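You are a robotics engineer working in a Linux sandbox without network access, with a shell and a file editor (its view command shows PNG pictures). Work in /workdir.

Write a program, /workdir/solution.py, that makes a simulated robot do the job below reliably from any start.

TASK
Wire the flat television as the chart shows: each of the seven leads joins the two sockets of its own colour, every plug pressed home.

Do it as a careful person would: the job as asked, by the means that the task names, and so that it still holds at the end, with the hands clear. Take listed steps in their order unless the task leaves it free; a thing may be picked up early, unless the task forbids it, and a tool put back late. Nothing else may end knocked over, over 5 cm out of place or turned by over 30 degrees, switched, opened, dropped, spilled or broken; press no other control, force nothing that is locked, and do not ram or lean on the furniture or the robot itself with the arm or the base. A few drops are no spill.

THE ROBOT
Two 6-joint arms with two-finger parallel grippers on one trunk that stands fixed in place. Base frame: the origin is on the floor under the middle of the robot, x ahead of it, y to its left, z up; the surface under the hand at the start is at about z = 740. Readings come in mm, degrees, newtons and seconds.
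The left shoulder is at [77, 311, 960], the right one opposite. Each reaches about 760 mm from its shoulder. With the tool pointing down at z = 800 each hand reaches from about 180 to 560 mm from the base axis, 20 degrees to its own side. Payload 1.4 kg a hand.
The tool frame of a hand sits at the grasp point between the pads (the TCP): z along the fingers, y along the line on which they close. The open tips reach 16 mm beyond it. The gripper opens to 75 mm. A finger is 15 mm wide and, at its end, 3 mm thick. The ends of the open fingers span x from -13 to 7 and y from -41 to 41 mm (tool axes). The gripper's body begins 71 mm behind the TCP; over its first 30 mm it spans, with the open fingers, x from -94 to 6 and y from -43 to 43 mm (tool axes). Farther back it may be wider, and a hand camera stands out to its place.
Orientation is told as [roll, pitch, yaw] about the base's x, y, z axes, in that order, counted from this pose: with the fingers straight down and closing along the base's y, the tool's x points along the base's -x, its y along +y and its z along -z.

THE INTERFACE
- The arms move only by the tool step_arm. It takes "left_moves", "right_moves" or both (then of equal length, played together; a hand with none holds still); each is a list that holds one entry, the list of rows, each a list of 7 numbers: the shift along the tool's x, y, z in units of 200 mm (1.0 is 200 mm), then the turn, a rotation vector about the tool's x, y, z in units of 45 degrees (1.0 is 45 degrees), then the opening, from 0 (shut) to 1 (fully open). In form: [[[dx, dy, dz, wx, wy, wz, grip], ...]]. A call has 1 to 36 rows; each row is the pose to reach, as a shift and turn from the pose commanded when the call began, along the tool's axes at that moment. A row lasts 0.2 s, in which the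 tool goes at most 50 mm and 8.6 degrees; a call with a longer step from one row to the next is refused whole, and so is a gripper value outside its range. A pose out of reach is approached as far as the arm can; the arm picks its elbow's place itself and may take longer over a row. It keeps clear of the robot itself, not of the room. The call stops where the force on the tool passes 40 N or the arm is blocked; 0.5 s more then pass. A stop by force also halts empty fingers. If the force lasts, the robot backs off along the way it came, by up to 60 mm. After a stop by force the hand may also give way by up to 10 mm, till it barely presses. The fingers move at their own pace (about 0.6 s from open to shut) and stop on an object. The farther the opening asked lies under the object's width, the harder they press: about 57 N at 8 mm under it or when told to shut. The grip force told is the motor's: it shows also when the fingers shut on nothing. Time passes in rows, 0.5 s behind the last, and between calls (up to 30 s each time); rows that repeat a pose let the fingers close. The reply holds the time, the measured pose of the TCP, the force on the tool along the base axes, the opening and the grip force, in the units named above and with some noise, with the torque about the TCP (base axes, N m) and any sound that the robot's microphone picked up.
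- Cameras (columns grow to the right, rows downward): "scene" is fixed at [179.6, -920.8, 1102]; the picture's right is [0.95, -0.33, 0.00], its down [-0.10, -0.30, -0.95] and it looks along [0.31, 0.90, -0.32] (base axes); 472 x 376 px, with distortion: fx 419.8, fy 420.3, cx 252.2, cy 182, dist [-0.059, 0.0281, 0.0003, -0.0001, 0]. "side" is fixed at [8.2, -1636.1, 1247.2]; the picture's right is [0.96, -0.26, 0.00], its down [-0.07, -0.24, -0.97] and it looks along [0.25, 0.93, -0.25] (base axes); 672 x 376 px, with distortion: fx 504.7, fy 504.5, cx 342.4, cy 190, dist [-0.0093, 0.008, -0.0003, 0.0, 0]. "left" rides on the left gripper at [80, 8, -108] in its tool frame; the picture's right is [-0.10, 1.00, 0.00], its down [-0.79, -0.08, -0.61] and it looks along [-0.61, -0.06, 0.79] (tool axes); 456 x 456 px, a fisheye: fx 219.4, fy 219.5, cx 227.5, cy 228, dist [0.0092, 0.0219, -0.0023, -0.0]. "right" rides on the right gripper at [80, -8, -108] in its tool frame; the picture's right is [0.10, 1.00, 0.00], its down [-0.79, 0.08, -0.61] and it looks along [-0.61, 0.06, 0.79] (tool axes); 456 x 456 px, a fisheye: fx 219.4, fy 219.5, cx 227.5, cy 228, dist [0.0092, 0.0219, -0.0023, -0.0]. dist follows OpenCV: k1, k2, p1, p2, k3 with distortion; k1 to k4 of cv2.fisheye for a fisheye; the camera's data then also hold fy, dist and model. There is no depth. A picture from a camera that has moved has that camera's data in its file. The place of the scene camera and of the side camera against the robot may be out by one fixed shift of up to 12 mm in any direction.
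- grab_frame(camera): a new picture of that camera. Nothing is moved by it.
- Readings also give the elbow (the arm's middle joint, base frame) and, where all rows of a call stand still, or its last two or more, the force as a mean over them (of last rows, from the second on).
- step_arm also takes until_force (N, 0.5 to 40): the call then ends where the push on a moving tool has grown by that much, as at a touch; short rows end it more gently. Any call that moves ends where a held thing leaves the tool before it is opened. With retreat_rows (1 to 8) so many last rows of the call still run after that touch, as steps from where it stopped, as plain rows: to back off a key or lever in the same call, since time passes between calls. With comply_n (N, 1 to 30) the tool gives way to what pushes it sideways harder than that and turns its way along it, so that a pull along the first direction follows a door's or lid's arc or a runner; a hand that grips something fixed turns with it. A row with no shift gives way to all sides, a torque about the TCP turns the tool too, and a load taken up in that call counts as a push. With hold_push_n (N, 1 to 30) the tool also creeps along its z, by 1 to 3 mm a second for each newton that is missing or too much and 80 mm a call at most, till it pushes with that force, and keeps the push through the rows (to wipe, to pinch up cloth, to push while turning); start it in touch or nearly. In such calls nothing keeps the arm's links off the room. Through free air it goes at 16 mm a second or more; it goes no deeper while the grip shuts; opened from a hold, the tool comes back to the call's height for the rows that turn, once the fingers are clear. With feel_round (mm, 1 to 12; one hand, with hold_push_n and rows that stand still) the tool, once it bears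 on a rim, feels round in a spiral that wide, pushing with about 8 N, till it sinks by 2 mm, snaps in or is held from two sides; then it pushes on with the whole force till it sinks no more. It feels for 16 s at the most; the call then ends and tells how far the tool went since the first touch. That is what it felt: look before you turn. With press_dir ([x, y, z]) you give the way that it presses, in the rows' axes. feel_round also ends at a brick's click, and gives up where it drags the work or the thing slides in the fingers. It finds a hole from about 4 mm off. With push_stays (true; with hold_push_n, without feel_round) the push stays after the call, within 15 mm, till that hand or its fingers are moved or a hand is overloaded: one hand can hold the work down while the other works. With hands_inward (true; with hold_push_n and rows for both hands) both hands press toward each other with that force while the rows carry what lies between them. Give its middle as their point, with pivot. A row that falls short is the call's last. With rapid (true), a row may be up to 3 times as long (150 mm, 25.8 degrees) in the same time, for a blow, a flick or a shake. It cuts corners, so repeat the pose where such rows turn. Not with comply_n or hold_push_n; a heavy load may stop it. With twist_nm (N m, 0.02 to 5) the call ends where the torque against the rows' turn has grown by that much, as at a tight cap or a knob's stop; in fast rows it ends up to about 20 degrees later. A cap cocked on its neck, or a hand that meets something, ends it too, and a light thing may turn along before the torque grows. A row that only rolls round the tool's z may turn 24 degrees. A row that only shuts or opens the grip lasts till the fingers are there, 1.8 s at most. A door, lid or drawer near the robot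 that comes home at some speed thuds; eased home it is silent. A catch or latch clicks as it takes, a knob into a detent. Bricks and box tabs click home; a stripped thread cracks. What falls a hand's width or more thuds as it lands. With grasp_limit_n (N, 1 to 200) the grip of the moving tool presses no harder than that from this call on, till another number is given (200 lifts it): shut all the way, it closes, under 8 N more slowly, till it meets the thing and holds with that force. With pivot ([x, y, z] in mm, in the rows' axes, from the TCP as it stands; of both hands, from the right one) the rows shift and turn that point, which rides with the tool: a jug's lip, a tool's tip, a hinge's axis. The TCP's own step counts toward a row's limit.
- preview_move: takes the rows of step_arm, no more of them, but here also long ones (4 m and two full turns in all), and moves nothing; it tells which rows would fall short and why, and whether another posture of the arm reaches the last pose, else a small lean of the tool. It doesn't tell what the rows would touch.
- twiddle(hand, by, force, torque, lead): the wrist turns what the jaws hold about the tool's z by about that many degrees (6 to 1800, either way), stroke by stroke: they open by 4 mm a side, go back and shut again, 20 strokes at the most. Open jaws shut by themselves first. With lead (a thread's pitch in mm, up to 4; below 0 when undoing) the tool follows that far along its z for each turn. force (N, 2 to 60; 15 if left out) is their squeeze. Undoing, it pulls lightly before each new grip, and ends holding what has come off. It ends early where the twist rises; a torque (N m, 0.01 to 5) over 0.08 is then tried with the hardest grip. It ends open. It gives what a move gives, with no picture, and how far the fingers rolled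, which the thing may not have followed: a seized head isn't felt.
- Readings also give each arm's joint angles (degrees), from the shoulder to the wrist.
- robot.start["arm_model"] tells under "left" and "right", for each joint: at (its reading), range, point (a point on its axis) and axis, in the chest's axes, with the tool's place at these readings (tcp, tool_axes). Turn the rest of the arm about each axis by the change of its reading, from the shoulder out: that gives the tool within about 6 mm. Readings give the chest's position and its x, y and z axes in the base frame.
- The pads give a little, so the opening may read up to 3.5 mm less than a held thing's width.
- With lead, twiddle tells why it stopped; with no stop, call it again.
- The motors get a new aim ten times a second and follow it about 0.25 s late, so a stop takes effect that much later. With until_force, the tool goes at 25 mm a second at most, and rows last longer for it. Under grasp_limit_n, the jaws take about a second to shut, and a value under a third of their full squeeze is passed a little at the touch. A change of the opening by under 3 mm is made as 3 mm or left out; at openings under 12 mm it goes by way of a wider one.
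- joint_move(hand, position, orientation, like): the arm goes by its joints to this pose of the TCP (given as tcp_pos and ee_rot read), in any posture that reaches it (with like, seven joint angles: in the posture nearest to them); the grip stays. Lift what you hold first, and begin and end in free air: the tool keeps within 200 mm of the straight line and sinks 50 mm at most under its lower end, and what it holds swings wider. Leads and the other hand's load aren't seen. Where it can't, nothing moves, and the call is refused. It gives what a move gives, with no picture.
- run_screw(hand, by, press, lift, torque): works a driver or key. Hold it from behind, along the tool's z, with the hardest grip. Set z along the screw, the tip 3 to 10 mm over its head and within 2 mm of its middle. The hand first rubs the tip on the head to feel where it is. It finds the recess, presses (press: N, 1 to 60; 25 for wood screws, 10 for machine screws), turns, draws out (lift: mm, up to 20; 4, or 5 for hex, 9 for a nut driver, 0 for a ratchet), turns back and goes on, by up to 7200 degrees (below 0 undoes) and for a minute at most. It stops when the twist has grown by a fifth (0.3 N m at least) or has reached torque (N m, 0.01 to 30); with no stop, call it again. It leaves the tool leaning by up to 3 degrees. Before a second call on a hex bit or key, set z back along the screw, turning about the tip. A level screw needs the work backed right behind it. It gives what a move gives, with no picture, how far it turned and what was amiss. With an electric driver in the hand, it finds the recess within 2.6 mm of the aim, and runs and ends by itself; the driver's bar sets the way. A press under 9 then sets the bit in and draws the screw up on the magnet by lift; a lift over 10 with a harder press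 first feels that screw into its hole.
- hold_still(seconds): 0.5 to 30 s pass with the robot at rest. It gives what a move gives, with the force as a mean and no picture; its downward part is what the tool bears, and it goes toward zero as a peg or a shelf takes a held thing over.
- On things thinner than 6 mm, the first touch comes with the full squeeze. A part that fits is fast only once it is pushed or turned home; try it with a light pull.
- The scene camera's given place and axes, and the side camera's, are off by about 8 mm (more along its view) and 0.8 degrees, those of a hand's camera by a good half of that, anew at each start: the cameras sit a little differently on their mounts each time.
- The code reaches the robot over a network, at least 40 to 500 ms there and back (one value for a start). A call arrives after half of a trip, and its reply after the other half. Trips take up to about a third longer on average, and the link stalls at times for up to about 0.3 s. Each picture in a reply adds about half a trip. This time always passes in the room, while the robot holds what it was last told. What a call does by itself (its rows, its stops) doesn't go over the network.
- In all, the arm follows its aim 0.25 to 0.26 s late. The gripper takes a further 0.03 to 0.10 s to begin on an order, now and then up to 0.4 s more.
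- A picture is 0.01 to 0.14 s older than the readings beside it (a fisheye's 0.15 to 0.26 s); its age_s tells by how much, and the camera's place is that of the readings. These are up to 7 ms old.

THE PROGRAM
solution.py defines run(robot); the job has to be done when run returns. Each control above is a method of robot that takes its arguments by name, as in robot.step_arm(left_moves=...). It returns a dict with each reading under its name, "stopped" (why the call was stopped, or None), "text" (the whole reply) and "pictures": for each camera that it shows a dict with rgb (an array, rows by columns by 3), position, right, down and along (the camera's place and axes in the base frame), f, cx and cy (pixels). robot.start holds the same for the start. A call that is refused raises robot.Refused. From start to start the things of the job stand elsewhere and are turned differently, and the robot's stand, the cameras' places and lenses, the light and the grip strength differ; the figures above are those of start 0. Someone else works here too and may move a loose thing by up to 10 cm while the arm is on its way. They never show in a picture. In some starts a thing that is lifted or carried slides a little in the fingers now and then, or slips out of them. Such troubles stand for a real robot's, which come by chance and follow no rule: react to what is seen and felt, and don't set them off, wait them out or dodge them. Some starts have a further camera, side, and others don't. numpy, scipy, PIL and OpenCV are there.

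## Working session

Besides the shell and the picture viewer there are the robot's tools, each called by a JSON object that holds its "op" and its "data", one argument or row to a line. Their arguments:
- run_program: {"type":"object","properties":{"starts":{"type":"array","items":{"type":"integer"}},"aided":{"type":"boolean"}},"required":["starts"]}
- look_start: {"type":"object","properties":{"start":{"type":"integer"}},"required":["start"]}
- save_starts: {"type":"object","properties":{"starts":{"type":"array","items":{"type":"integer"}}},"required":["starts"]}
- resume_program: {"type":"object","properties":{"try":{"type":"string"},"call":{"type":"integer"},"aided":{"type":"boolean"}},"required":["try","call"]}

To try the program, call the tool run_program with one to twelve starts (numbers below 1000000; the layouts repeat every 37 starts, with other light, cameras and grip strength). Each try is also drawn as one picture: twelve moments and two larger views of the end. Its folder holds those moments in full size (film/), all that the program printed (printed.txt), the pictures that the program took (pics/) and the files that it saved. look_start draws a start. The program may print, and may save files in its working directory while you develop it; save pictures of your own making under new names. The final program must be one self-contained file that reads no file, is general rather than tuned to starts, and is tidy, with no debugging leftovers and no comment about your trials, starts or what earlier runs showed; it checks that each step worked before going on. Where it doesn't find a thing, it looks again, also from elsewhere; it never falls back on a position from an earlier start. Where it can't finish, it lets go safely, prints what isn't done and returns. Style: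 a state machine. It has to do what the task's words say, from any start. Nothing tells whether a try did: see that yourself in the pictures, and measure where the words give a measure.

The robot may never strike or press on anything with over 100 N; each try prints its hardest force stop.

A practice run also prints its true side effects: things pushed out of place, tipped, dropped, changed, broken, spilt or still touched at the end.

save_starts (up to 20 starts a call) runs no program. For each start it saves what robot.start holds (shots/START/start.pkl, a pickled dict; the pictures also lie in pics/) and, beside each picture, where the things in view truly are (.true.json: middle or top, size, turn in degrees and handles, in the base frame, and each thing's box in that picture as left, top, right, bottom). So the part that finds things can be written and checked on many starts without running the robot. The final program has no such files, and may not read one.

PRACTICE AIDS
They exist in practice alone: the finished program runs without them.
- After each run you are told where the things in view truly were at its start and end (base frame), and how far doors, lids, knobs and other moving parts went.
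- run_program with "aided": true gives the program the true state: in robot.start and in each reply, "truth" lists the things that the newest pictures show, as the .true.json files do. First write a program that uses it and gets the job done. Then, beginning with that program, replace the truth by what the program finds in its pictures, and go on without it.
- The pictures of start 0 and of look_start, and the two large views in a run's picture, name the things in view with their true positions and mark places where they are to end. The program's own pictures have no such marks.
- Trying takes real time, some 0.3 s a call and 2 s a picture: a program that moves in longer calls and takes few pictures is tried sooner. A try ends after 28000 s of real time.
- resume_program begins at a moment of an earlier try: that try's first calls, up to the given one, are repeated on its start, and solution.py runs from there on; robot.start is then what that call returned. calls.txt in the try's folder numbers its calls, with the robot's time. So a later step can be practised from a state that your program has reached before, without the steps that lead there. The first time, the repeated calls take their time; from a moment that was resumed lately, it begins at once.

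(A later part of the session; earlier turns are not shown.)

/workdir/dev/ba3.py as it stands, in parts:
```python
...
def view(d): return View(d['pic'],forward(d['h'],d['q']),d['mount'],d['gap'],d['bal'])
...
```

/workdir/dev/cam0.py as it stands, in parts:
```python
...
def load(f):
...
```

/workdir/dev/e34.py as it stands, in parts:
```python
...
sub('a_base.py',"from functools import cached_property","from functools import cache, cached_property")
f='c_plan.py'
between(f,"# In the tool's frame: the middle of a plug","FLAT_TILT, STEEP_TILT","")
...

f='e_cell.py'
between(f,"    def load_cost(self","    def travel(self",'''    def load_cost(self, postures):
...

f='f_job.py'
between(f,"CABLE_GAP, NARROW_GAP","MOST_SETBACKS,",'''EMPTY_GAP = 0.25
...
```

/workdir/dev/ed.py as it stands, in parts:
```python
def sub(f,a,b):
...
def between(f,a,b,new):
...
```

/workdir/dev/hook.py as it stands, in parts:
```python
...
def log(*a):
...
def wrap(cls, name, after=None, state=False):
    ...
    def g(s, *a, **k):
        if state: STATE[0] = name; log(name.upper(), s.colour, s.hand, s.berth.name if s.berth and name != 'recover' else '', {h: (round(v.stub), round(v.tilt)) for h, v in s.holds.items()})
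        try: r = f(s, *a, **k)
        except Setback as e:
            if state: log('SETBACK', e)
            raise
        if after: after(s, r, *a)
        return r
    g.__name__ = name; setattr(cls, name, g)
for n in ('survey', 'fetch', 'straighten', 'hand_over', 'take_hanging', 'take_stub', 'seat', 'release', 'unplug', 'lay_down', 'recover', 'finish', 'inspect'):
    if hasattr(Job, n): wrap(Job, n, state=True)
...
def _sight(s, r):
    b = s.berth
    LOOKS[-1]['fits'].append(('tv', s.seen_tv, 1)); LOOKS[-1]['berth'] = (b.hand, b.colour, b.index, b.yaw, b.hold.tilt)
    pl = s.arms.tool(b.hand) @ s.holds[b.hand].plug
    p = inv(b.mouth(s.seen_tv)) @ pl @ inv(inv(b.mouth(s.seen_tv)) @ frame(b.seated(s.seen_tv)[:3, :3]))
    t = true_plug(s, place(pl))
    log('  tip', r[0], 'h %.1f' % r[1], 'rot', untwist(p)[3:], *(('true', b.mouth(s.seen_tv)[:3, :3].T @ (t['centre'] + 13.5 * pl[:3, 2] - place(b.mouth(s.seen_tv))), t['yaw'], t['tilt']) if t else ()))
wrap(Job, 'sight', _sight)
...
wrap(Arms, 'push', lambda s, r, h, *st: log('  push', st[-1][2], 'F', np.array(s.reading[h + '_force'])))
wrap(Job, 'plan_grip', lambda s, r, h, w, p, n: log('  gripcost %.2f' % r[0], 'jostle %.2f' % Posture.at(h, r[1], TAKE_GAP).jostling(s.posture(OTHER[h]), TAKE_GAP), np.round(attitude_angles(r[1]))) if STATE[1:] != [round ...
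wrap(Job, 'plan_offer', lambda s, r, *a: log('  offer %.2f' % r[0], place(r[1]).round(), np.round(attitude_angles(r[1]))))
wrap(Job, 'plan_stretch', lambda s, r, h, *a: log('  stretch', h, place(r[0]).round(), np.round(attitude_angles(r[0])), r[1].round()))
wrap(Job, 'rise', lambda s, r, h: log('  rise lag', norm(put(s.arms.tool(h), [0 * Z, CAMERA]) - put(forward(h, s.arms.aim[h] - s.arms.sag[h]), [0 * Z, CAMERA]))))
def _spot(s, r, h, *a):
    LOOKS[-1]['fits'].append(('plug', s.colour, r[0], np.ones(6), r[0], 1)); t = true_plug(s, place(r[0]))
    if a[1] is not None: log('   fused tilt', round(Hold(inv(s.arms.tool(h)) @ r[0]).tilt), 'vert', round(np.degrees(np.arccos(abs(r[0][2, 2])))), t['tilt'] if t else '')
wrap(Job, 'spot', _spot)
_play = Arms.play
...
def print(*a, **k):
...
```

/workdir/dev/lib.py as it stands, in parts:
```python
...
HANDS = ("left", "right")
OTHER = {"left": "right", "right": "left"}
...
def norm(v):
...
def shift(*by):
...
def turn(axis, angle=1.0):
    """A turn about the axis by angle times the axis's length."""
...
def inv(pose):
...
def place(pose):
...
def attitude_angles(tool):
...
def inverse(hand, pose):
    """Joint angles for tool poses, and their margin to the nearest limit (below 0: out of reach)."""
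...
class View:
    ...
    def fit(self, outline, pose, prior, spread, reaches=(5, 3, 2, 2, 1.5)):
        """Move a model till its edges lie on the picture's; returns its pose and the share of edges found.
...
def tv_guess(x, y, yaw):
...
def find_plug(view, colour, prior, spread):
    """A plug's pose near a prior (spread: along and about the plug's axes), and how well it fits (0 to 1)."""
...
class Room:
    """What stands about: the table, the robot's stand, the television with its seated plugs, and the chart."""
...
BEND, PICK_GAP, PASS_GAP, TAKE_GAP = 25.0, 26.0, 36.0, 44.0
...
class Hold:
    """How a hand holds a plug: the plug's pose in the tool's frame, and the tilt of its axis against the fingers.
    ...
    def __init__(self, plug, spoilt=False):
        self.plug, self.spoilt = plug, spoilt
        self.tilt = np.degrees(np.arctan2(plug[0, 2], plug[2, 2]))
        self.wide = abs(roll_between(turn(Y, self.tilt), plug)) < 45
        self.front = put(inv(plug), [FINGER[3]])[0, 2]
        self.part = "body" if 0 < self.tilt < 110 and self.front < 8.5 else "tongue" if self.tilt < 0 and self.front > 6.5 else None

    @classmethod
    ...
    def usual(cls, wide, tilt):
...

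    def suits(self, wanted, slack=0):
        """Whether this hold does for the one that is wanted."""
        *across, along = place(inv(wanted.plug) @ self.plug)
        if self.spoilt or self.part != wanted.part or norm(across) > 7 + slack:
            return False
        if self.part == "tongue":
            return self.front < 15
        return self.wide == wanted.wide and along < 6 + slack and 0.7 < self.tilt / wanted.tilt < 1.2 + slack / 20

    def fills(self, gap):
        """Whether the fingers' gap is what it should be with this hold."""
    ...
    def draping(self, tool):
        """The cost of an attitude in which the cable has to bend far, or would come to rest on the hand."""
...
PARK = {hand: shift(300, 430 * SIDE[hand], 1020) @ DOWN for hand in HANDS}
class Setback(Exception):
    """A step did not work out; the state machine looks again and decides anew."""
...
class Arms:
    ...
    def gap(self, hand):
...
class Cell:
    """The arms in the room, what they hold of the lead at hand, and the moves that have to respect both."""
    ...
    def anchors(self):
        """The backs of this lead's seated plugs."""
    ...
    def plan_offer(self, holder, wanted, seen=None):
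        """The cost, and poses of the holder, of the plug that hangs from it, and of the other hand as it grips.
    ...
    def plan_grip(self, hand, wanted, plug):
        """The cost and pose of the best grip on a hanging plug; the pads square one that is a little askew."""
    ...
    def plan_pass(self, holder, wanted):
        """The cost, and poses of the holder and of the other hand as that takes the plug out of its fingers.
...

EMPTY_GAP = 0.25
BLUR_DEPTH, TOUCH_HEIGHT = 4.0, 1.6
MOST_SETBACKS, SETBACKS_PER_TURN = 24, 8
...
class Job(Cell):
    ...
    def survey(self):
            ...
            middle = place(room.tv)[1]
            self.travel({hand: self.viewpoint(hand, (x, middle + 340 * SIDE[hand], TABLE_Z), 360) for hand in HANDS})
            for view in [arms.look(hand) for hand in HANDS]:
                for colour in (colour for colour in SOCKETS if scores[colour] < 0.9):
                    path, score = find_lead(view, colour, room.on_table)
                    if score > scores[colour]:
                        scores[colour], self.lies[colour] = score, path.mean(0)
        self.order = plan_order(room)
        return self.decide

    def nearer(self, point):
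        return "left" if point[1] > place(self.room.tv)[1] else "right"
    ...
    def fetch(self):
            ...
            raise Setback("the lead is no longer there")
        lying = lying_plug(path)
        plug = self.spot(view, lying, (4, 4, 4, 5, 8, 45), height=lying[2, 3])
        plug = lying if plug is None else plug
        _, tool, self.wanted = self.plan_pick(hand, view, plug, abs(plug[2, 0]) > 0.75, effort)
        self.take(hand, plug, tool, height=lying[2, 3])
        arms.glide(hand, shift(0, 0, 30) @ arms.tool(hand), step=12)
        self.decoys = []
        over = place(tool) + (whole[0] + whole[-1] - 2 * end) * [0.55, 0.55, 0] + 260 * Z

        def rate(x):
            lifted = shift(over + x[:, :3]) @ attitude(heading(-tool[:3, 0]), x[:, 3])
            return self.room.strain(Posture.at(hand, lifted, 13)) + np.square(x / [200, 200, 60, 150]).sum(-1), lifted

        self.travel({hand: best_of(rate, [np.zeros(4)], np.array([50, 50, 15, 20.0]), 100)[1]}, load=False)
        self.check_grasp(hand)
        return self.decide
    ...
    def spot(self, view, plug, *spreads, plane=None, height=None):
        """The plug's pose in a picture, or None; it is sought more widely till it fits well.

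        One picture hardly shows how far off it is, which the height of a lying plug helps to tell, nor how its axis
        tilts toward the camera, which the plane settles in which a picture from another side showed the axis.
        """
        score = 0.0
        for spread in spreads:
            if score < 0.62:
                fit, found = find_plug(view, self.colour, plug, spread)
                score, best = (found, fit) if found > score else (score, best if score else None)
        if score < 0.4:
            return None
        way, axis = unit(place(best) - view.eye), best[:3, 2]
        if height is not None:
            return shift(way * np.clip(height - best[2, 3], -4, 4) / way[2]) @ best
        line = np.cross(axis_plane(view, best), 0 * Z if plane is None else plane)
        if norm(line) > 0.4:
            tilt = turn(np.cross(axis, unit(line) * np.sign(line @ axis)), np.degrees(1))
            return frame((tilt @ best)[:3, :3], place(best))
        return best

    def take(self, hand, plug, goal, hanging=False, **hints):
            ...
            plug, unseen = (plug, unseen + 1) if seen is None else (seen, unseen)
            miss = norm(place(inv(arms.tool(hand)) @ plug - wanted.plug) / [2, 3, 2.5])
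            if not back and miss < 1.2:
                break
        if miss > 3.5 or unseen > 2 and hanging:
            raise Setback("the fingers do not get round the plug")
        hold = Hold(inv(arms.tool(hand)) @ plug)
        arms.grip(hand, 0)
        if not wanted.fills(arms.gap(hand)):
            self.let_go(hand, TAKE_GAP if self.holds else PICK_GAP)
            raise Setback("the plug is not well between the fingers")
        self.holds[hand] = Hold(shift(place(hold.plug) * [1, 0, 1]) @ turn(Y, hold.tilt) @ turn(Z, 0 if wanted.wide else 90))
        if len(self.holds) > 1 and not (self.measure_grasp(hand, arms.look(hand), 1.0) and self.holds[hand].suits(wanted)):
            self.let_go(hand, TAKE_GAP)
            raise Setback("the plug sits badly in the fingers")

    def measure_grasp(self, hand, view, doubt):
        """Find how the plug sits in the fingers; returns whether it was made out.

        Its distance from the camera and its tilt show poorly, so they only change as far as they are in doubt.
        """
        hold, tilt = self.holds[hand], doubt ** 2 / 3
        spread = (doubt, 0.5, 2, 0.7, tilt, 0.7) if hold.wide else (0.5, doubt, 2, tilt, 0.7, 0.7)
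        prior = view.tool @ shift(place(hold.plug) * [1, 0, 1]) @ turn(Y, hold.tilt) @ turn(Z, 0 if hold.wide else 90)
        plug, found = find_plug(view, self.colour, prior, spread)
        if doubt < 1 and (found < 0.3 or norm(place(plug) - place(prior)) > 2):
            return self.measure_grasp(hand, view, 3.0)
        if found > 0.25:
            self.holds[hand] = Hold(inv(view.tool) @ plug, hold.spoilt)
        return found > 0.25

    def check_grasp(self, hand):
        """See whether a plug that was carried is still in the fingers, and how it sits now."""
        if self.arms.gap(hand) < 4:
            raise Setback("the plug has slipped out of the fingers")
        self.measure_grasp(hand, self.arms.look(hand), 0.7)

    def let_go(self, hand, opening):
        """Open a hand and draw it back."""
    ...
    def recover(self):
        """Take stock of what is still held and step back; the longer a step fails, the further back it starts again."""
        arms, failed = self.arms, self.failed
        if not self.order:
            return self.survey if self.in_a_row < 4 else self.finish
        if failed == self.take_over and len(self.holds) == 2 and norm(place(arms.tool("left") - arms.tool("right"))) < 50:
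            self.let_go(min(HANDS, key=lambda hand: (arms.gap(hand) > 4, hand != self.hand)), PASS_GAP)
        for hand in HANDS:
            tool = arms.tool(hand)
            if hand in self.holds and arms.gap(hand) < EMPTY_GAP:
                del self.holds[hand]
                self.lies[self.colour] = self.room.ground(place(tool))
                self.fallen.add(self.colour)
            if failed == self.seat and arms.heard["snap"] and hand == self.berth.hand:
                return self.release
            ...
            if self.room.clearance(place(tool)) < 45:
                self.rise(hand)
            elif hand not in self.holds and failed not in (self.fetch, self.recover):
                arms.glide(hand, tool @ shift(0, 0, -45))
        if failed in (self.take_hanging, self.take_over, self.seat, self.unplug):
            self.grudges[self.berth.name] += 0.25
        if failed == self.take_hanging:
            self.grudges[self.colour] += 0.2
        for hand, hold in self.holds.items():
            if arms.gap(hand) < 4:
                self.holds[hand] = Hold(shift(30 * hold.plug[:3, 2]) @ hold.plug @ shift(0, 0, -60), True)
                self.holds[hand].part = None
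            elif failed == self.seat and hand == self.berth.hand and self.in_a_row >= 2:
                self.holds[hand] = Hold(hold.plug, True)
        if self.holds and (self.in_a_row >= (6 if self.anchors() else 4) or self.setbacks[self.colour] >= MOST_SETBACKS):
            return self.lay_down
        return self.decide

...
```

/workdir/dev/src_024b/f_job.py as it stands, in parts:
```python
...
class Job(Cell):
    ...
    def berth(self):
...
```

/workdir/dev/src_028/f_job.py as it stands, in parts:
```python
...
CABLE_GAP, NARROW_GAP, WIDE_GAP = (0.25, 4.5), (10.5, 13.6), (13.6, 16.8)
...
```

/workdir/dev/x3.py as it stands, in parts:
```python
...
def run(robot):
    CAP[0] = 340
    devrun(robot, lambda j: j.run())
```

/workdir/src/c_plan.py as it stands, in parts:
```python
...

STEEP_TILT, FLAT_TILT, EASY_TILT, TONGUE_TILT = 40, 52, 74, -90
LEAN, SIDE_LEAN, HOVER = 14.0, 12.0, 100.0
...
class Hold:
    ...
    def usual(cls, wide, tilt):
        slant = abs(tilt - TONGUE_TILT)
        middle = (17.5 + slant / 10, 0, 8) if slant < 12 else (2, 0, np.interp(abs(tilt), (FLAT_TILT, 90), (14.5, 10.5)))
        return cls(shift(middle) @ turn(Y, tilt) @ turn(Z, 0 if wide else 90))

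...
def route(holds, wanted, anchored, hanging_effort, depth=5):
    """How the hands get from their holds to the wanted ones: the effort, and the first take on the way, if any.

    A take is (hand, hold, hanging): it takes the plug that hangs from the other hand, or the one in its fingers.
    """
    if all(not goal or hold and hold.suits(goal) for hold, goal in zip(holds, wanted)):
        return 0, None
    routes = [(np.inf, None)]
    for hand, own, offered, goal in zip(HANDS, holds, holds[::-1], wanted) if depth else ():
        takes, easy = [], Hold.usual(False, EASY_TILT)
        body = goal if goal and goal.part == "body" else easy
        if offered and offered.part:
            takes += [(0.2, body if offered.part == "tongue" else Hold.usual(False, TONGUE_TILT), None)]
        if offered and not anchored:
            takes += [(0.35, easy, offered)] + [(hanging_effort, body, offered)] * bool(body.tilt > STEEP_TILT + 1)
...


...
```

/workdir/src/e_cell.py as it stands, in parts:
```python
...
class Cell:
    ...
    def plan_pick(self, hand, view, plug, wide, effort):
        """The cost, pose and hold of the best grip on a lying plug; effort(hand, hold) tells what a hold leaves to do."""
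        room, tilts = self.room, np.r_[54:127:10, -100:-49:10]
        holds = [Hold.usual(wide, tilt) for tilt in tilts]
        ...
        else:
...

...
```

```bash
cd /workdir && cat > dev/e35.py <<'EOF'
from ed import *
f='c_plan.py'
sub(f,'''        self.part = "body" if 0 < self.tilt < 110 and self.front < 8.5 else "tongue" if self.tilt < 0 and self.front > 6.5 else None
''','''        self.part = "body" if 0 < self.tilt < 110 and self.front < 11 else None
        if self.tilt < 0 and self.front > 6.5:
            self.part = "tongue"
''')
sub(f,'''        *across, along = place(inv(wanted.plug) @ self.plug)
        if self.spoilt or self.part != wanted.part or norm(across) > 7 + slack:
            return False
        if self.part == "tongue":
            return self.front < 15
        return self.wide == wanted.wide and along < 6 + slack and 0.7 < self.tilt / wanted.tilt < 1.2 + slack / 20
''','''        if self.spoilt or self.part != wanted.part or norm(place(inv(wanted.plug) @ self.plug)[:2]) > 7 + slack:
            return False
        if self.part == "tongue":
            return self.front < 15
        return self.wide == wanted.wide and -3 - slack < self.front < 8.5 + slack and 0.7 < self.tilt / wanted.tilt < 1.2 + slack / 20
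''')
f='f_job.py'
sub(f,"EMPTY_GAP = 0.25","EMPTY_GAP, CABLE_GAP = 0.25, 4.0")
between(f,"        score = 0.0\n        for spread in spreads:","        way, axis = unit",'''        best, score = None, 0.4
        for spread in spreads:
            if score < 0.62:
                best, score = max((best, score), find_plug(view, self.colour, plug, spread), key=lambda fit: fit[1])
        if best is None:
            return None
''')
between(f,"        if not wanted.fills(arms.gap(hand)):","        if len(self.holds) > 1",'''        if not (self.holds or wanted.fills(arms.gap(hand))):
            wanted = Hold.usual(not wanted.wide, round(wanted.tilt))
        if not wanted.fills(arms.gap(hand)):
            self.let_go(hand, TAKE_GAP if hanging else PICK_GAP)
            raise Setback("the plug is not well between the fingers")
        self.holds[hand] = hold.squared(wanted.wide)
''')
sub(f,"prior = view.tool @ shift(place(hold.plug) * [1, 0, 1]) @ turn(Y, hold.tilt) @ turn(Z, 0 if hold.wide else 90)","prior = view.tool @ hold.squared(hold.wide).plug")
sub('c_plan.py',"    def suits(self",'''    def squared(self, wide):
        """This hold once the pads have shut flat on the plug."""
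        return Hold(shift(place(self.plug) * [1, 0, 1]) @ turn(Y, self.tilt) @ turn(Z, 0 if wide else 90))

    def suits(self''')
sub(f,"if self.arms.gap(hand) < 4:","if self.arms.gap(hand) < CABLE_GAP:")
sub(f,"(arms.gap(hand) > 4, hand != self.hand)","(arms.gap(hand) > CABLE_GAP, hand != self.hand)")
sub(f,"[0.55, 0.55, 0] + 260 * Z","[0.55, 0.55, 0] + 285 * Z")
between(f,"        for hand, hold in self.holds.items():\n            if arms.gap(hand) < 4:","        return self.decide\n\n    def inspect",'''        if failed == self.seat and self.in_a_row >= 2 and self.berth.hand in self.holds:
            self.holds[self.berth.hand] = Hold(self.holds[self.berth.hand].plug, spoilt=True)
        stuck = self.in_a_row >= (6 if self.anchors() else 4) or self.setbacks[self.colour] >= MOST_SETBACKS
        if any(stuck or arms.gap(hand) < CABLE_GAP for hand in self.holds):
            return self.lay_down
''')
h='/workdir/dev/hook.py'
s=open(h).read().split('\n'); o=[]
for l in s:
    if l.startswith(("wrap(Job, 'plan_grip'","wrap(Job, 'plan_stretch'","wrap(Job, 'spot'","def _spot(","    LOOKS[-1]['fits'].append(('plug', s.colour, r[0]","    if a[1] is not None: log('   fused")): continue
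    l=l.replace("(round(v.stub), round(v.tilt))","(round(v.tilt), round(v.front), 'wn'[not v.wide])").replace("'straighten', 'hand_over', 'take_hanging', 'take_stub'","'take_hanging', 'take_over'")
    l=l.replace("'h %.1f' % r[1]","'h %.1f' % (r[0][2] - r[0][0] * r[1][2] / r[1][0])")
    l=l.replace("log(name.upper(), s.colour, s.hand, ","log(name.upper(), s.colour, s.hand, round(s.wanted.tilt) if s.wanted and name[:4] == 'take' else '', ")
    if l.startswith("wrap(Job, 'rise'"):
        o+=["wrap(Job, 'plan_grip', lambda s, r, *a: log('  gripcost %.2f' % r[0]))",
            "wrap(Job, 'plan_pass', lambda s, r, *a: log('  pass %.2f' % r[0], place(r[1]).round(), np.round(attitude_angles(r[1])), np.round(attitude_angles(r[2]))))",
            "wrap(Job, 'plan_pick', lambda s, r, h, *a: r[0] < 9 and log('  pick', h, '%.2f' % r[0], place(r[1]).round(), round(r[2].tilt), r[2].wide))",
            "wrap(Job, 'plan_lowering', lambda s, r, h, *a: log('  lower', h, place(r).round(), np.round(attitude_angles(r))))",
            "wrap(Job, 'feel', lambda s, r, *a: log(' FEEL', s.depth))"]
    o.append(l)
open(h,'w').write('\n'.join(o))
EOF
cd dev && python e35.py && cd .. && cat src/[a-w]_*.py > dev/lib.py && cat sm.py && cd dev && cat > ts.py <<'EOF'
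from u import *
import warnings; warnings.simplefilter('ignore')
class FA:
    def __init__(s): s.t={}; s.opening={h:6 for h in HANDS}
    def tool(s,h): return s.t[h]
    def joints(s,h): return inverse(h,s.t[h])[0]
T=pickle.load(open('tvs.pkl','rb'))
c=Cell.__new__(Cell); c.arms=FA()
def A(t): return ' '.join(map(str,np.r_[place(t),attitude_angles(t)].astype(int)))
for k in map(int,sys.argv[1:]):
    c.room=Room(); c.room.tv=tv_guess(*T[k]); print(k,np.round(T[k])); c.colour='orange'
    c.room.seated={(n,i) for n in ('green','blue','red','yellow') for i in (0,1)}
    for S in ('left',):
      H=OTHER[S]
      for tilt in (40,54,74,94,-90):
        hold=Hold.usual(False,tilt); out=f'{S[0]} {tilt}'
        for w in (Hold.usual(False,52),Hold.usual(False,74)):
            c.arms.t=dict(PARK); c.holds={S:hold}
            cost,tool,plug,pose=c.plan_offer(S,w); c.arms.t={S:tool,H:pose@shift(0,0,-70)}
            g=''.join(str(int(min(c.plan_grip(H,w,plug@turn(Z,r))[0]*5,9))) for r in range(0,180,20))
            out+=f' | {cost:.2f} {A(tool)} dr{hold.draping(tool):.2f} {g}'
        for wide in (False,True):
            c.arms.t=dict(PARK); cost,tool,pose=c.plan_pass(S,Hold.usual(wide,-90 if tilt>0 else 52)); pl=tool@hold.plug
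            out+=f' || {cost:.2f} ax {pl[:3,2].round(1)}'
        print(' '.join(out.split()))
EOF
python ts.py 0 1 13
```

```text
import sys,re,glob,collections
short={'FETCH':'F','STRAIGHTEN':'STR','HAND_OVER':'HO','TAKE_HANGING':'TH','TAKE_STUB':'TS','SEAT':'S','UNPLUG':'U','LAY_DOWN':'LAY','INSPECT':'I','FINISH':'END','SURVEY':'SV'}
why={'not well between':'pinch','no longer there':'gone','was not found':'nolead','lies out of reach':'far','not where it should':'noplug','cannot meet':'meet','plug is out of reach':'reach','gives way':'gives','did not close':'close','made out':'tv','has shifted':'shift','does not go in':'noin','come out':'noout','left the tool':'DROP','blocked':'BLOCK','force':'FORCE','(out of reach':'OOR'}
tot=collections.Counter()
for d in sorted(glob.glob(f'runs/{sys.argv[1]}_start*'),key=lambda s:int(s.split('start')[1])):
    out=[];col=None;st=None
    try: lines=open(d+'/log.txt').read().split('\n')
    except: continue
    for l in lines:
        w=l.split()
        if len(w)<3: continue
        if w[2] in short:
            if w[3]!=col: col=w[3]; out.append(f'[{col}]')
            st=short[w[2]]; out.append(st+w[1]); tot[st]+=1
        elif w[2]=='SETBACK':
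            k=next((v for k,v in why.items() if k in l),l[20:60]); out[-1]+='!'+k; tot[st+'!'+k]+=1
        elif w[2]=='ENTER': out[-1]+='+' if w[-1]=='True' else '-'; tot['enter'+w[-1]]+=1
        elif w[2]=='PRESS': out[-1]+='P' if w[-1]=='True' else 'p'; tot['press'+w[-1]]+=1
        elif 'heard: pop' in l or 'heard: thud' in l: out[-1]+='(pop)' if 'pop' in l else '(thud)'
        elif w[2]=='WALL' and len(sys.argv)>2: out.append(l[12:])
        elif w[2]=='Traceback' and 'cap' not in ''.join(lines[-6:]): out.append('CRASH')
    print(d.split('start')[1]+':',' '.join(out))
print(dict(sorted(tot.items())))
0 [447. -19. -10.]
l 40 | 0.81 347 57 1087 -52 26 76 dr0.41 053100100 | 0.42 403 218 1153 -4 38 124 dr0.07 092000000 || 0.77 ax [ 0.9 -0.2 0.3] || 0.12 ax [ 1. 0.2 -0.2]
l 54 | 0.53 337 10 1099 -45 29 68 dr0.21 012310000 | 0.40 363 48 1164 -80 64 -144 dr0.04 010000090 || 0.65 ax [ 0.8 -0.5 0.4] || 0.17 ax [1. 0.3 0.1]
l 74 | 0.35 318 9 1092 -81 49 29 dr0.19 011200000 | 0.39 342 90 1150 -17 40 -67 dr0.10 000000092 || 0.36 ax [1. 0. 0.1] || 0.16 ax [0.9 0.5 0. ]
l 94 | 0.36 319 118 1074 -76 72 21 dr0.21 001200000 | 0.36 351 18 1157 -52 42 -35 dr0.08 000900000 || 0.25 ax [-0.8 -0. 0.6] || 0.14 ax [-0.9 0.4 -0.1]
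l -90 | 0.50 358 122 1084 -56 32 -125 dr0.05 112222111 | 0.35 382 120 1168 -36 39 -101 dr0.06 000900000 || 0.35 ax [ 0.4 0.7 -0.5] || 0.14 ax [ 1. -0.1 0.2]
1 [306.  53.   2.]
l 40 | 0.94 341 17 1098 -40 27 109 dr0.15 654222900 | 0.52 400 71 1156 -26 51 -107 dr0.18 091000000 || 0.73 ax [ 0.9 -0.4 0.1] || 0.13 ax [ 1. 0.1 -0.1]
l 54 | 0.54 374 1 1097 -57 31 56 dr0.32 012110000 | 0.89 412 -60 1137 3 70 132 dr0.07 469900015 || 1.05 ax [ 0.7 -0.7 0.3] || 0.23 ax [-0. -1. 0.3]
l 74 | 0.34 351 35 1090 -87 45 19 dr0.18 000210000 | 0.40 327 31 1141 -51 38 33 dr0.15 000019000 || 0.39 ax [ 1. -0.2 -0.1] || 0.26 ax [-0.9 0.2 -0.5]
l 94 | 0.35 359 28 1088 -93 64 25 dr0.18 001100000 | 0.38 323 156 1176 -33 51 -67 dr0.09 000000900 || 0.32 ax [-0.8 -0. 0.6] || 0.16 ax [-0.6 0.6 -0.5]
l -90 | 0.49 334 -71 1147 -93 64 0 dr0.00 112222221 | 0.35 381 62 1198 -71 71 36 dr0.05 000000091 || 0.38 ax [ 1. 0. -0.2] || 0.29 ax [ 0.9 0.1 -0.3]
13 [426. 137.   1.]
l 40 | 0.87 350 7 1102 -46 29 84 dr0.34 243111200 | 0.32 408 9 1142 -8 44 140 dr0.04 009000000 || 0.71 ax [ 0.9 -0.2 0.5] || 0.19 ax [ 1. 0.2 -0.2]
l 54 | 0.48 327 41 1088 -41 28 71 dr0.18 012210000 | 0.38 461 -89 1113 -36 53 111 dr0.09 090000000 || 0.75 ax [ 0.9 -0.4 0.2] || 0.14 ax [0.9 0.3 0.2]
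l 74 | 0.33 318 89 1082 -87 49 13 dr0.21 000110000 | 0.37 366 16 1150 -2 58 107 dr0.10 000900000 || 0.38 ax [ 0.9 -0.4 -0. ] || 0.21 ax [-0.9 0.1 -0.3]
l 94 | 0.36 301 22 1096 -77 55 25 dr0.14 001210000 | 0.33 308 43 1141 -65 43 -24 dr0.09 070000000 || 0.26 ax [-1. 0.2 0.1] || 0.17 ax [-0.8 0.6 -0.1]
l -90 | 0.56 313 -20 1115 -70 31 -128 dr0.05 112221111 | 0.27 411 0 1165 -74 64 10 dr0.00 000000001 || 0.30 ax [ 0.9 0.4 -0.1] || 0.15 ax [ 1. -0.1 0.1]
```

```bash
cd /workdir && cat > dev/e36.py <<'EOF'
from ed import *
f='c_plan.py'
sub(f,"= 40, 52, 74, -90","= 40, 52, 64, -90")
sub(f,"(17.5 + slant / 10, 0, 8)","(17.5 + slant / 10, 0, 7.5)")
sub(f,"0 < self.tilt < 110 and","0 < self.tilt < 105 and")
sub(f,"Hold.usual(False, TONGUE_TILT)","Hold.usual(True, TONGUE_TILT)")
sub('f_job.py',"Hold.usual(False, TONGUE_TILT)","Hold.usual(True, TONGUE_TILT)")
sub('e_cell.py',"np.r_[54:127:10, -100:-49:10]","np.r_[54:127:11, -100:-49:10]")
s=open('/workdir/sm.py').read()
s=s.replace("'STRAIGHTEN':'STR','HAND_OVER':'HO',","'TAKE_OVER':'TO',").replace("'TAKE_STUB':'TS',","").replace("'not where it should':'noplug'","'not to be seen':'noplug'").replace("'gives way':'gives','did not close':'close'","'get round':'gives','sits badly':'bad','slipped out':'SLIP'")
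open('/workdir/sm.py','w').write(s)
EOF
cd dev && python e36.py && cd .. && cat dev/x3.py && sed -i 's/CAP\[0\] = 340/CAP[0] = 260/' dev/x3.py && ./build.sh dev/x3.py
```

```text
_po = plan_order
def plan_order(room):
    p = _po(room); log(p, J[0].arms.offset); return p
def run(robot):
    CAP[0] = 340
    devrun(robot, lambda j: j.run())
```

{"op": "run_program", "data": {
  "starts": [2,6,8,10],
  "aided": true
}}

```text
start 2: the program ran to its end; ended at 327 s after 140 calls; force stops 1, the hardest at 40 N; side effects: flat green a is still touched; picture: runs/029_start2/film.png
truly, at the start (base frame, mm): brown lead middle [291.0, -249.0, 744.0]; brown plug middle [195.0, -192.0, 748.0], turned -123.0 degrees; brown plug middle [387.0, -302.0, 748.0], turned -120.0 degrees; orange lead middle [419.0, 484.0, 744.0]; orange plug middle [304.0, 448.0, 748.0], turned -72.0 degrees; orange plug middle [534.0, 521.0, 748.0], turned -73.0 degrees; red lead middle [423.0, -359.0, 744.0]; red plug middle [299.0, -326.0, 748.0], turned -105.0 degrees; red plug middle [546.0, -392.0, 748.0], turned -105.0 degrees; blue lead middle [393.0, 283.0, 744.0]; blue plug middle [271.0, 285.0, 748.0], turned -91.0 degrees; blue plug middle [514.0, 280.0, 748.0], turned -91.0 degrees; yellow lead middle [327.0, 366.0, 744.0]; yellow plug middle [200.0, 376.0, 748.0], turned -94.0 degrees; yellow plug middle [455.0, 357.0, 748.0], turned -94.0 degrees; white lead middle [367.0, -230.0, 744.0]
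truly, at the end (base frame, mm): brown lead middle [291.0, -249.0, 744.0]; brown plug middle [195.0, -192.0, 748.0], turned -123.0 degrees; brown plug middle [387.0, -302.0, 748.0], turned -120.0 degrees; orange lead middle [419.0, 483.0, 744.0]; orange plug middle [304.0, 448.0, 748.0], turned -75.0 degrees; orange plug middle [534.0, 521.0, 748.0], turned -73.0 degrees; red lead middle [423.0, -359.0, 744.0]; red plug middle [299.0, -326.0, 748.0], turned -105.0 degrees; red plug middle [546.0, -392.0, 748.0], turned -105.0 degrees; blue lead middle [393.0, 283.0, 744.0]; blue plug middle [271.0, 285.0, 748.0], turned -91.0 degrees; blue plug middle [514.0, 280.0, 748.0], turned -91.0 degrees; yellow lead middle [327.0, 366.0, 744.0]; yellow plug middle [200.0, 376.0, 748.0], turned -94.0 degrees; yellow plug middle [455.0, 357.0, 748.0], turned -94.0 degrees; white lead middle [367.0, -230.0, 744.0]
ValueError('min() iterable argument is empty')
seated 2 cpu 49

start 6: the program ran to its end; ended at 244 s after 102 calls; force stops 0; side effects: flat white a is still touched; picture: runs/029_start6/film.png
truly, at the start (base frame, mm): brown lead middle [479.0, -205.0, 745.0]; brown plug middle [389.0, -269.0, 748.0], turned -52.0 degrees; brown plug middle [572.0, -145.0, 748.0], turned -60.0 degrees; orange lead middle [313.0, 423.0, 745.0]; orange plug middle [201.0, 378.0, 748.0], turned -68.0 degrees; orange plug middle [425.0, 468.0, 748.0], turned -68.0 degrees; red lead middle [418.0, -351.0, 744.0]; red plug middle [300.0, -302.0, 748.0], turned -112.0 degrees; red plug middle [536.0, -399.0, 748.0], turned -112.0 degrees; blue lead middle [352.0, 309.0, 744.0]; blue plug middle [231.0, 300.0, 748.0], turned -86.0 degrees; blue plug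 middle [474.0, 318.0, 748.0], turned -86.0 degrees; yellow lead middle [424.0, 355.0, 744.0]; yellow plug middle [298.0, 335.0, 748.0], turned -81.0 degrees; yellow plug middle [551.0, 376.0, 748.0], turned -81.0 degrees; white lead middle [345.0, -244.0, 743.0]
truly, at the end (base frame, mm): brown lead middle [455.0, -242.0, 744.0]; brown plug middle [396.0, -326.0, 748.0], turned -16.0 degrees; brown plug middle [553.0, -201.0, 748.0], turned -83.0 degrees; orange lead middle [313.0, 423.0, 745.0]; orange plug middle [201.0, 378.0, 748.0], turned -68.0 degrees; orange plug middle [425.0, 468.0, 748.0], turned -68.0 degrees; red lead middle [417.0, -352.0, 744.0]; red plug middle [300.0, -302.0, 748.0], turned -114.0 degrees; red plug middle [536.0, -399.0, 748.0], turned -112.0 degrees; blue lead middle [352.0, 309.0, 744.0]; blue plug middle [231.0, 300.0, 748.0], turned -86.0 degrees; blue plug middle [474.0, 318.0, 748.0], turned -86.0 degrees; yellow lead middle [424.0, 355.0, 744.0]; yellow plug middle [298.0, 335.0, 748.0], turned -81.0 degrees; yellow plug middle [551.0, 376.0, 748.0], turned -81.0 degrees; white lead middle [284.0, 149.0, 817.0]
ValueError('min() iterable argument is empty')
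seated 2 cpu 51

start 8: the program ran to its end; ended at 232 s after 112 calls; force stops 0; side effects: flat blue b is still touched; picture: runs/029_start8/film.png
truly, at the start (base frame, mm): brown lead middle [375.0, -212.0, 744.0]; brown plug middle [281.0, -154.0, 748.0], turned -122.0 degrees; brown plug middle [469.0, -271.0, 748.0], turned -122.0 degrees; orange lead middle [510.0, 512.0, 744.0]; orange plug middle [391.0, 533.0, 748.0], turned -100.0 degrees; orange plug middle [629.0, 491.0, 748.0], turned -100.0 degrees; red lead middle [464.0, -290.0, 744.0]; red plug middle [339.0, -317.0, 748.0], turned -78.0 degrees; red plug middle [589.0, -264.0, 748.0], turned -78.0 degrees; blue lead middle [397.0, 357.0, 744.0]; blue plug middle [275.0, 352.0, 748.0], turned -89.0 degrees; blue plug middle [518.0, 356.0, 748.0], turned -94.0 degrees; yellow lead middle [463.0, 356.0, 744.0]; yellow plug middle [342.0, 315.0, 748.0], turned -73.0 degrees; yellow plug middle [583.0, 402.0, 748.0], turned -68.0 degrees; white lead middle [533.0, -209.0, 744.0]
truly, at the end (base frame, mm): brown lead middle [375.0, -212.0, 744.0]; brown plug middle [281.0, -154.0, 748.0], turned -122.0 degrees; brown plug middle [469.0, -271.0, 748.0], turned -122.0 degrees; orange lead middle [510.0, 512.0, 744.0]; orange plug middle [391.0, 533.0, 748.0], turned -100.0 degrees; orange plug middle [629.0, 491.0, 748.0], turned -100.0 degrees; red lead middle [464.0, -290.0, 744.0]; red plug middle [339.0, -317.0, 748.0], turned -78.0 degrees; red plug middle [589.0, -264.0, 748.0], turned -78.0 degrees; blue lead middle [611.0, 32.0, 803.0]; blue plug middle [619.0, 88.0, 787.0], turned -179.0 degrees; blue plug middle [560.0, -2.0, 786.0], turned -179.0 degrees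; yellow lead middle [463.0, 356.0, 744.0]; yellow plug middle [342.0, 315.0, 748.0], turned -73.0 degrees; yellow plug middle [583.0, 402.0, 748.0], turned -68.0 degrees; white lead middle [533.0, -209.0, 744.0]
ValueError('min() iterable argument is empty')
seated 2 cpu 37

start 10: the program ran to its end; ended at 434 s after 232 calls; force stops 0; side effects: flat blue a is still touched; flat blue lead is still touched; picture: runs/029_start10/film.png
truly, at the start (base frame, mm): brown lead middle [403.0, -258.0, 744.0]; brown plug middle [296.0, -233.0, 748.0], turned -98.0 degrees; brown plug middle [509.0, -287.0, 748.0], turned -103.0 degrees; orange lead middle [599.0, 423.0, 744.0]; orange plug middle [480.0, 440.0, 748.0], turned -98.0 degrees; orange plug middle [719.0, 406.0, 748.0], turned -98.0 degrees; red lead middle [503.0, -306.0, 744.0]; red plug middle [377.0, -330.0, 748.0], turned -79.0 degrees; red plug middle [629.0, -283.0, 748.0], turned -79.0 degrees; blue lead middle [536.0, 284.0, 744.0]; blue plug middle [414.0, 292.0, 748.0], turned -94.0 degrees; blue plug middle [657.0, 276.0, 748.0], turned -94.0 degrees; yellow lead middle [408.0, 319.0, 744.0]; yellow plug middle [281.0, 304.0, 748.0], turned -83.0 degrees; yellow plug middle [535.0, 335.0, 748.0], turned -83.0 degrees; white lead middle [424.0, -255.0, 745.0]
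truly, at the end (base frame, mm): brown lead middle [403.0, -258.0, 744.0]; brown plug middle [296.0, -233.0, 748.0], turned -98.0 degrees; brown plug middle [509.0, -287.0, 748.0], turned -103.0 degrees; orange lead middle [599.0, 423.0, 744.0]; orange plug middle [480.0, 440.0, 748.0], turned -98.0 degrees; orange plug middle [719.0, 406.0, 748.0], turned -98.0 degrees; red lead middle [503.0, -306.0, 744.0]; red plug middle [377.0, -330.0, 748.0], turned -79.0 degrees; red plug middle [629.0, -283.0, 748.0], turned -79.0 degrees; blue lead middle [418.0, -112.0, 784.0]; blue plug middle [454.0, -90.0, 786.0], turned 171.0 degrees; blue plug middle [431.0, -89.0, 774.0], turned -74.0 degrees; yellow lead middle [408.0, 319.0, 744.0]; yellow plug middle [281.0, 304.0, 748.0], turned -83.0 degrees; yellow plug middle [535.0, 335.0, 748.0], turned -83.0 degrees; white lead middle [424.0, -255.0, 745.0]
ValueError('min() iterable argument is empty')
seated 2 cpu 71
```

```bash
cd /workdir && ls runs | tail -8 && python sm.py 029 && tail -25 runs/029_start2/log.txt 2>/dev/null | cut -c1-200
```

```text
028_start3
028_start4
028_start6
028_start8
029_start10
029_start2
029_start6
029_start8
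2: [None] SV#0 [green] F#32 TH#47 TH#62!pinch TH#82 S#110+P(thud) S#123(pop)!the television has been moved S#127+P CRASH
6: [None] SV#0 [white] F#32 TH#47!noplug TH#56 S#71+P(thud) S#84(pop)!he television has been moved S#88+P CRASH
8: [None] SV#0 [blue] F#32 TO#47 TH#61 S#76+P S#92+P CRASH
10: [None] SV#0 [blue] F#32 TO#47 TO#61 TH#78!bad TH#109 S#135+P(thud) S#153(pop)!tv S#160!the television has been moved TO#164 TO#178 TO#194!bad TO#208!reach S#212+P CRASH
{'F': 4, 'S': 12, 'S!he television has been moved': 1, 'S!the television has been moved': 2, 'S!tv': 1, 'SV': 4, 'TH': 8, 'TH!bad': 1, 'TH!noplug': 1, 'TH!pinch': 1, 'TO': 7, 'TO!bad': 1, 'TO!reach': 1, 'enterTrue': 8, 'pressTrue': 8}
 317.6 #135  ENTER [-5.   2.6  0.5] (14.0, -12.0) True
 317.6 #136    TEXT step_arm ['heard: snap', 'stopped in row 5 (right hand): the force on the tool passed its limit at 40 N (the readings are from after the stop); the commanded pose is now the measur
 320.9 #137   push [  8.8   0.  -22. ] F [-2.  -2.1  2.9]
 322.9 #138   push [ 0.4  0.  -1. ] F [ 0.1 -4.1  7.3]
 322.9 #138  PRESS True
 322.9 #138 RELEASE green left  ('right', ('green', 0), 90, False) {'right': (52, 3, 'n')}
 327.0 #140   rise lag [11.7  7.5]
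 327.0 #140 Traceback (most recent call last):
  File "solution.py", line 2158, in devrun
    try: main(J[0])
         ~~~~^^^^^^
  File "solution.py", line 2174, in <lambda>
    devrun(robot, lambda j: j.run())
                            ~~~~~^^
  File "solution.py", line 1523, in run
    state, done = state(), state
                  ~~~~~^^
  File "solution.py", line 1592, in decide
    cost, self.berth, take = self.best_way(self.holds, ways)
                             ~~~~~~~~~~~~~^^^^^^^^^^^^^^^^^^
  File "solution.py", line 1618, in best_way
    return min(choices, key=lambda choice: choice[0])
ValueError: min() iterable argument is empty

 327.0 #140 WALL {'joint_move': 2, 'njoint_move': 3, 'step_arm': 283, 'nstep_arm': 78, 'grab_frame': 47, 'ngrab_frame': 55, 'hold_still': 11, 'nhold_still': 4}
```

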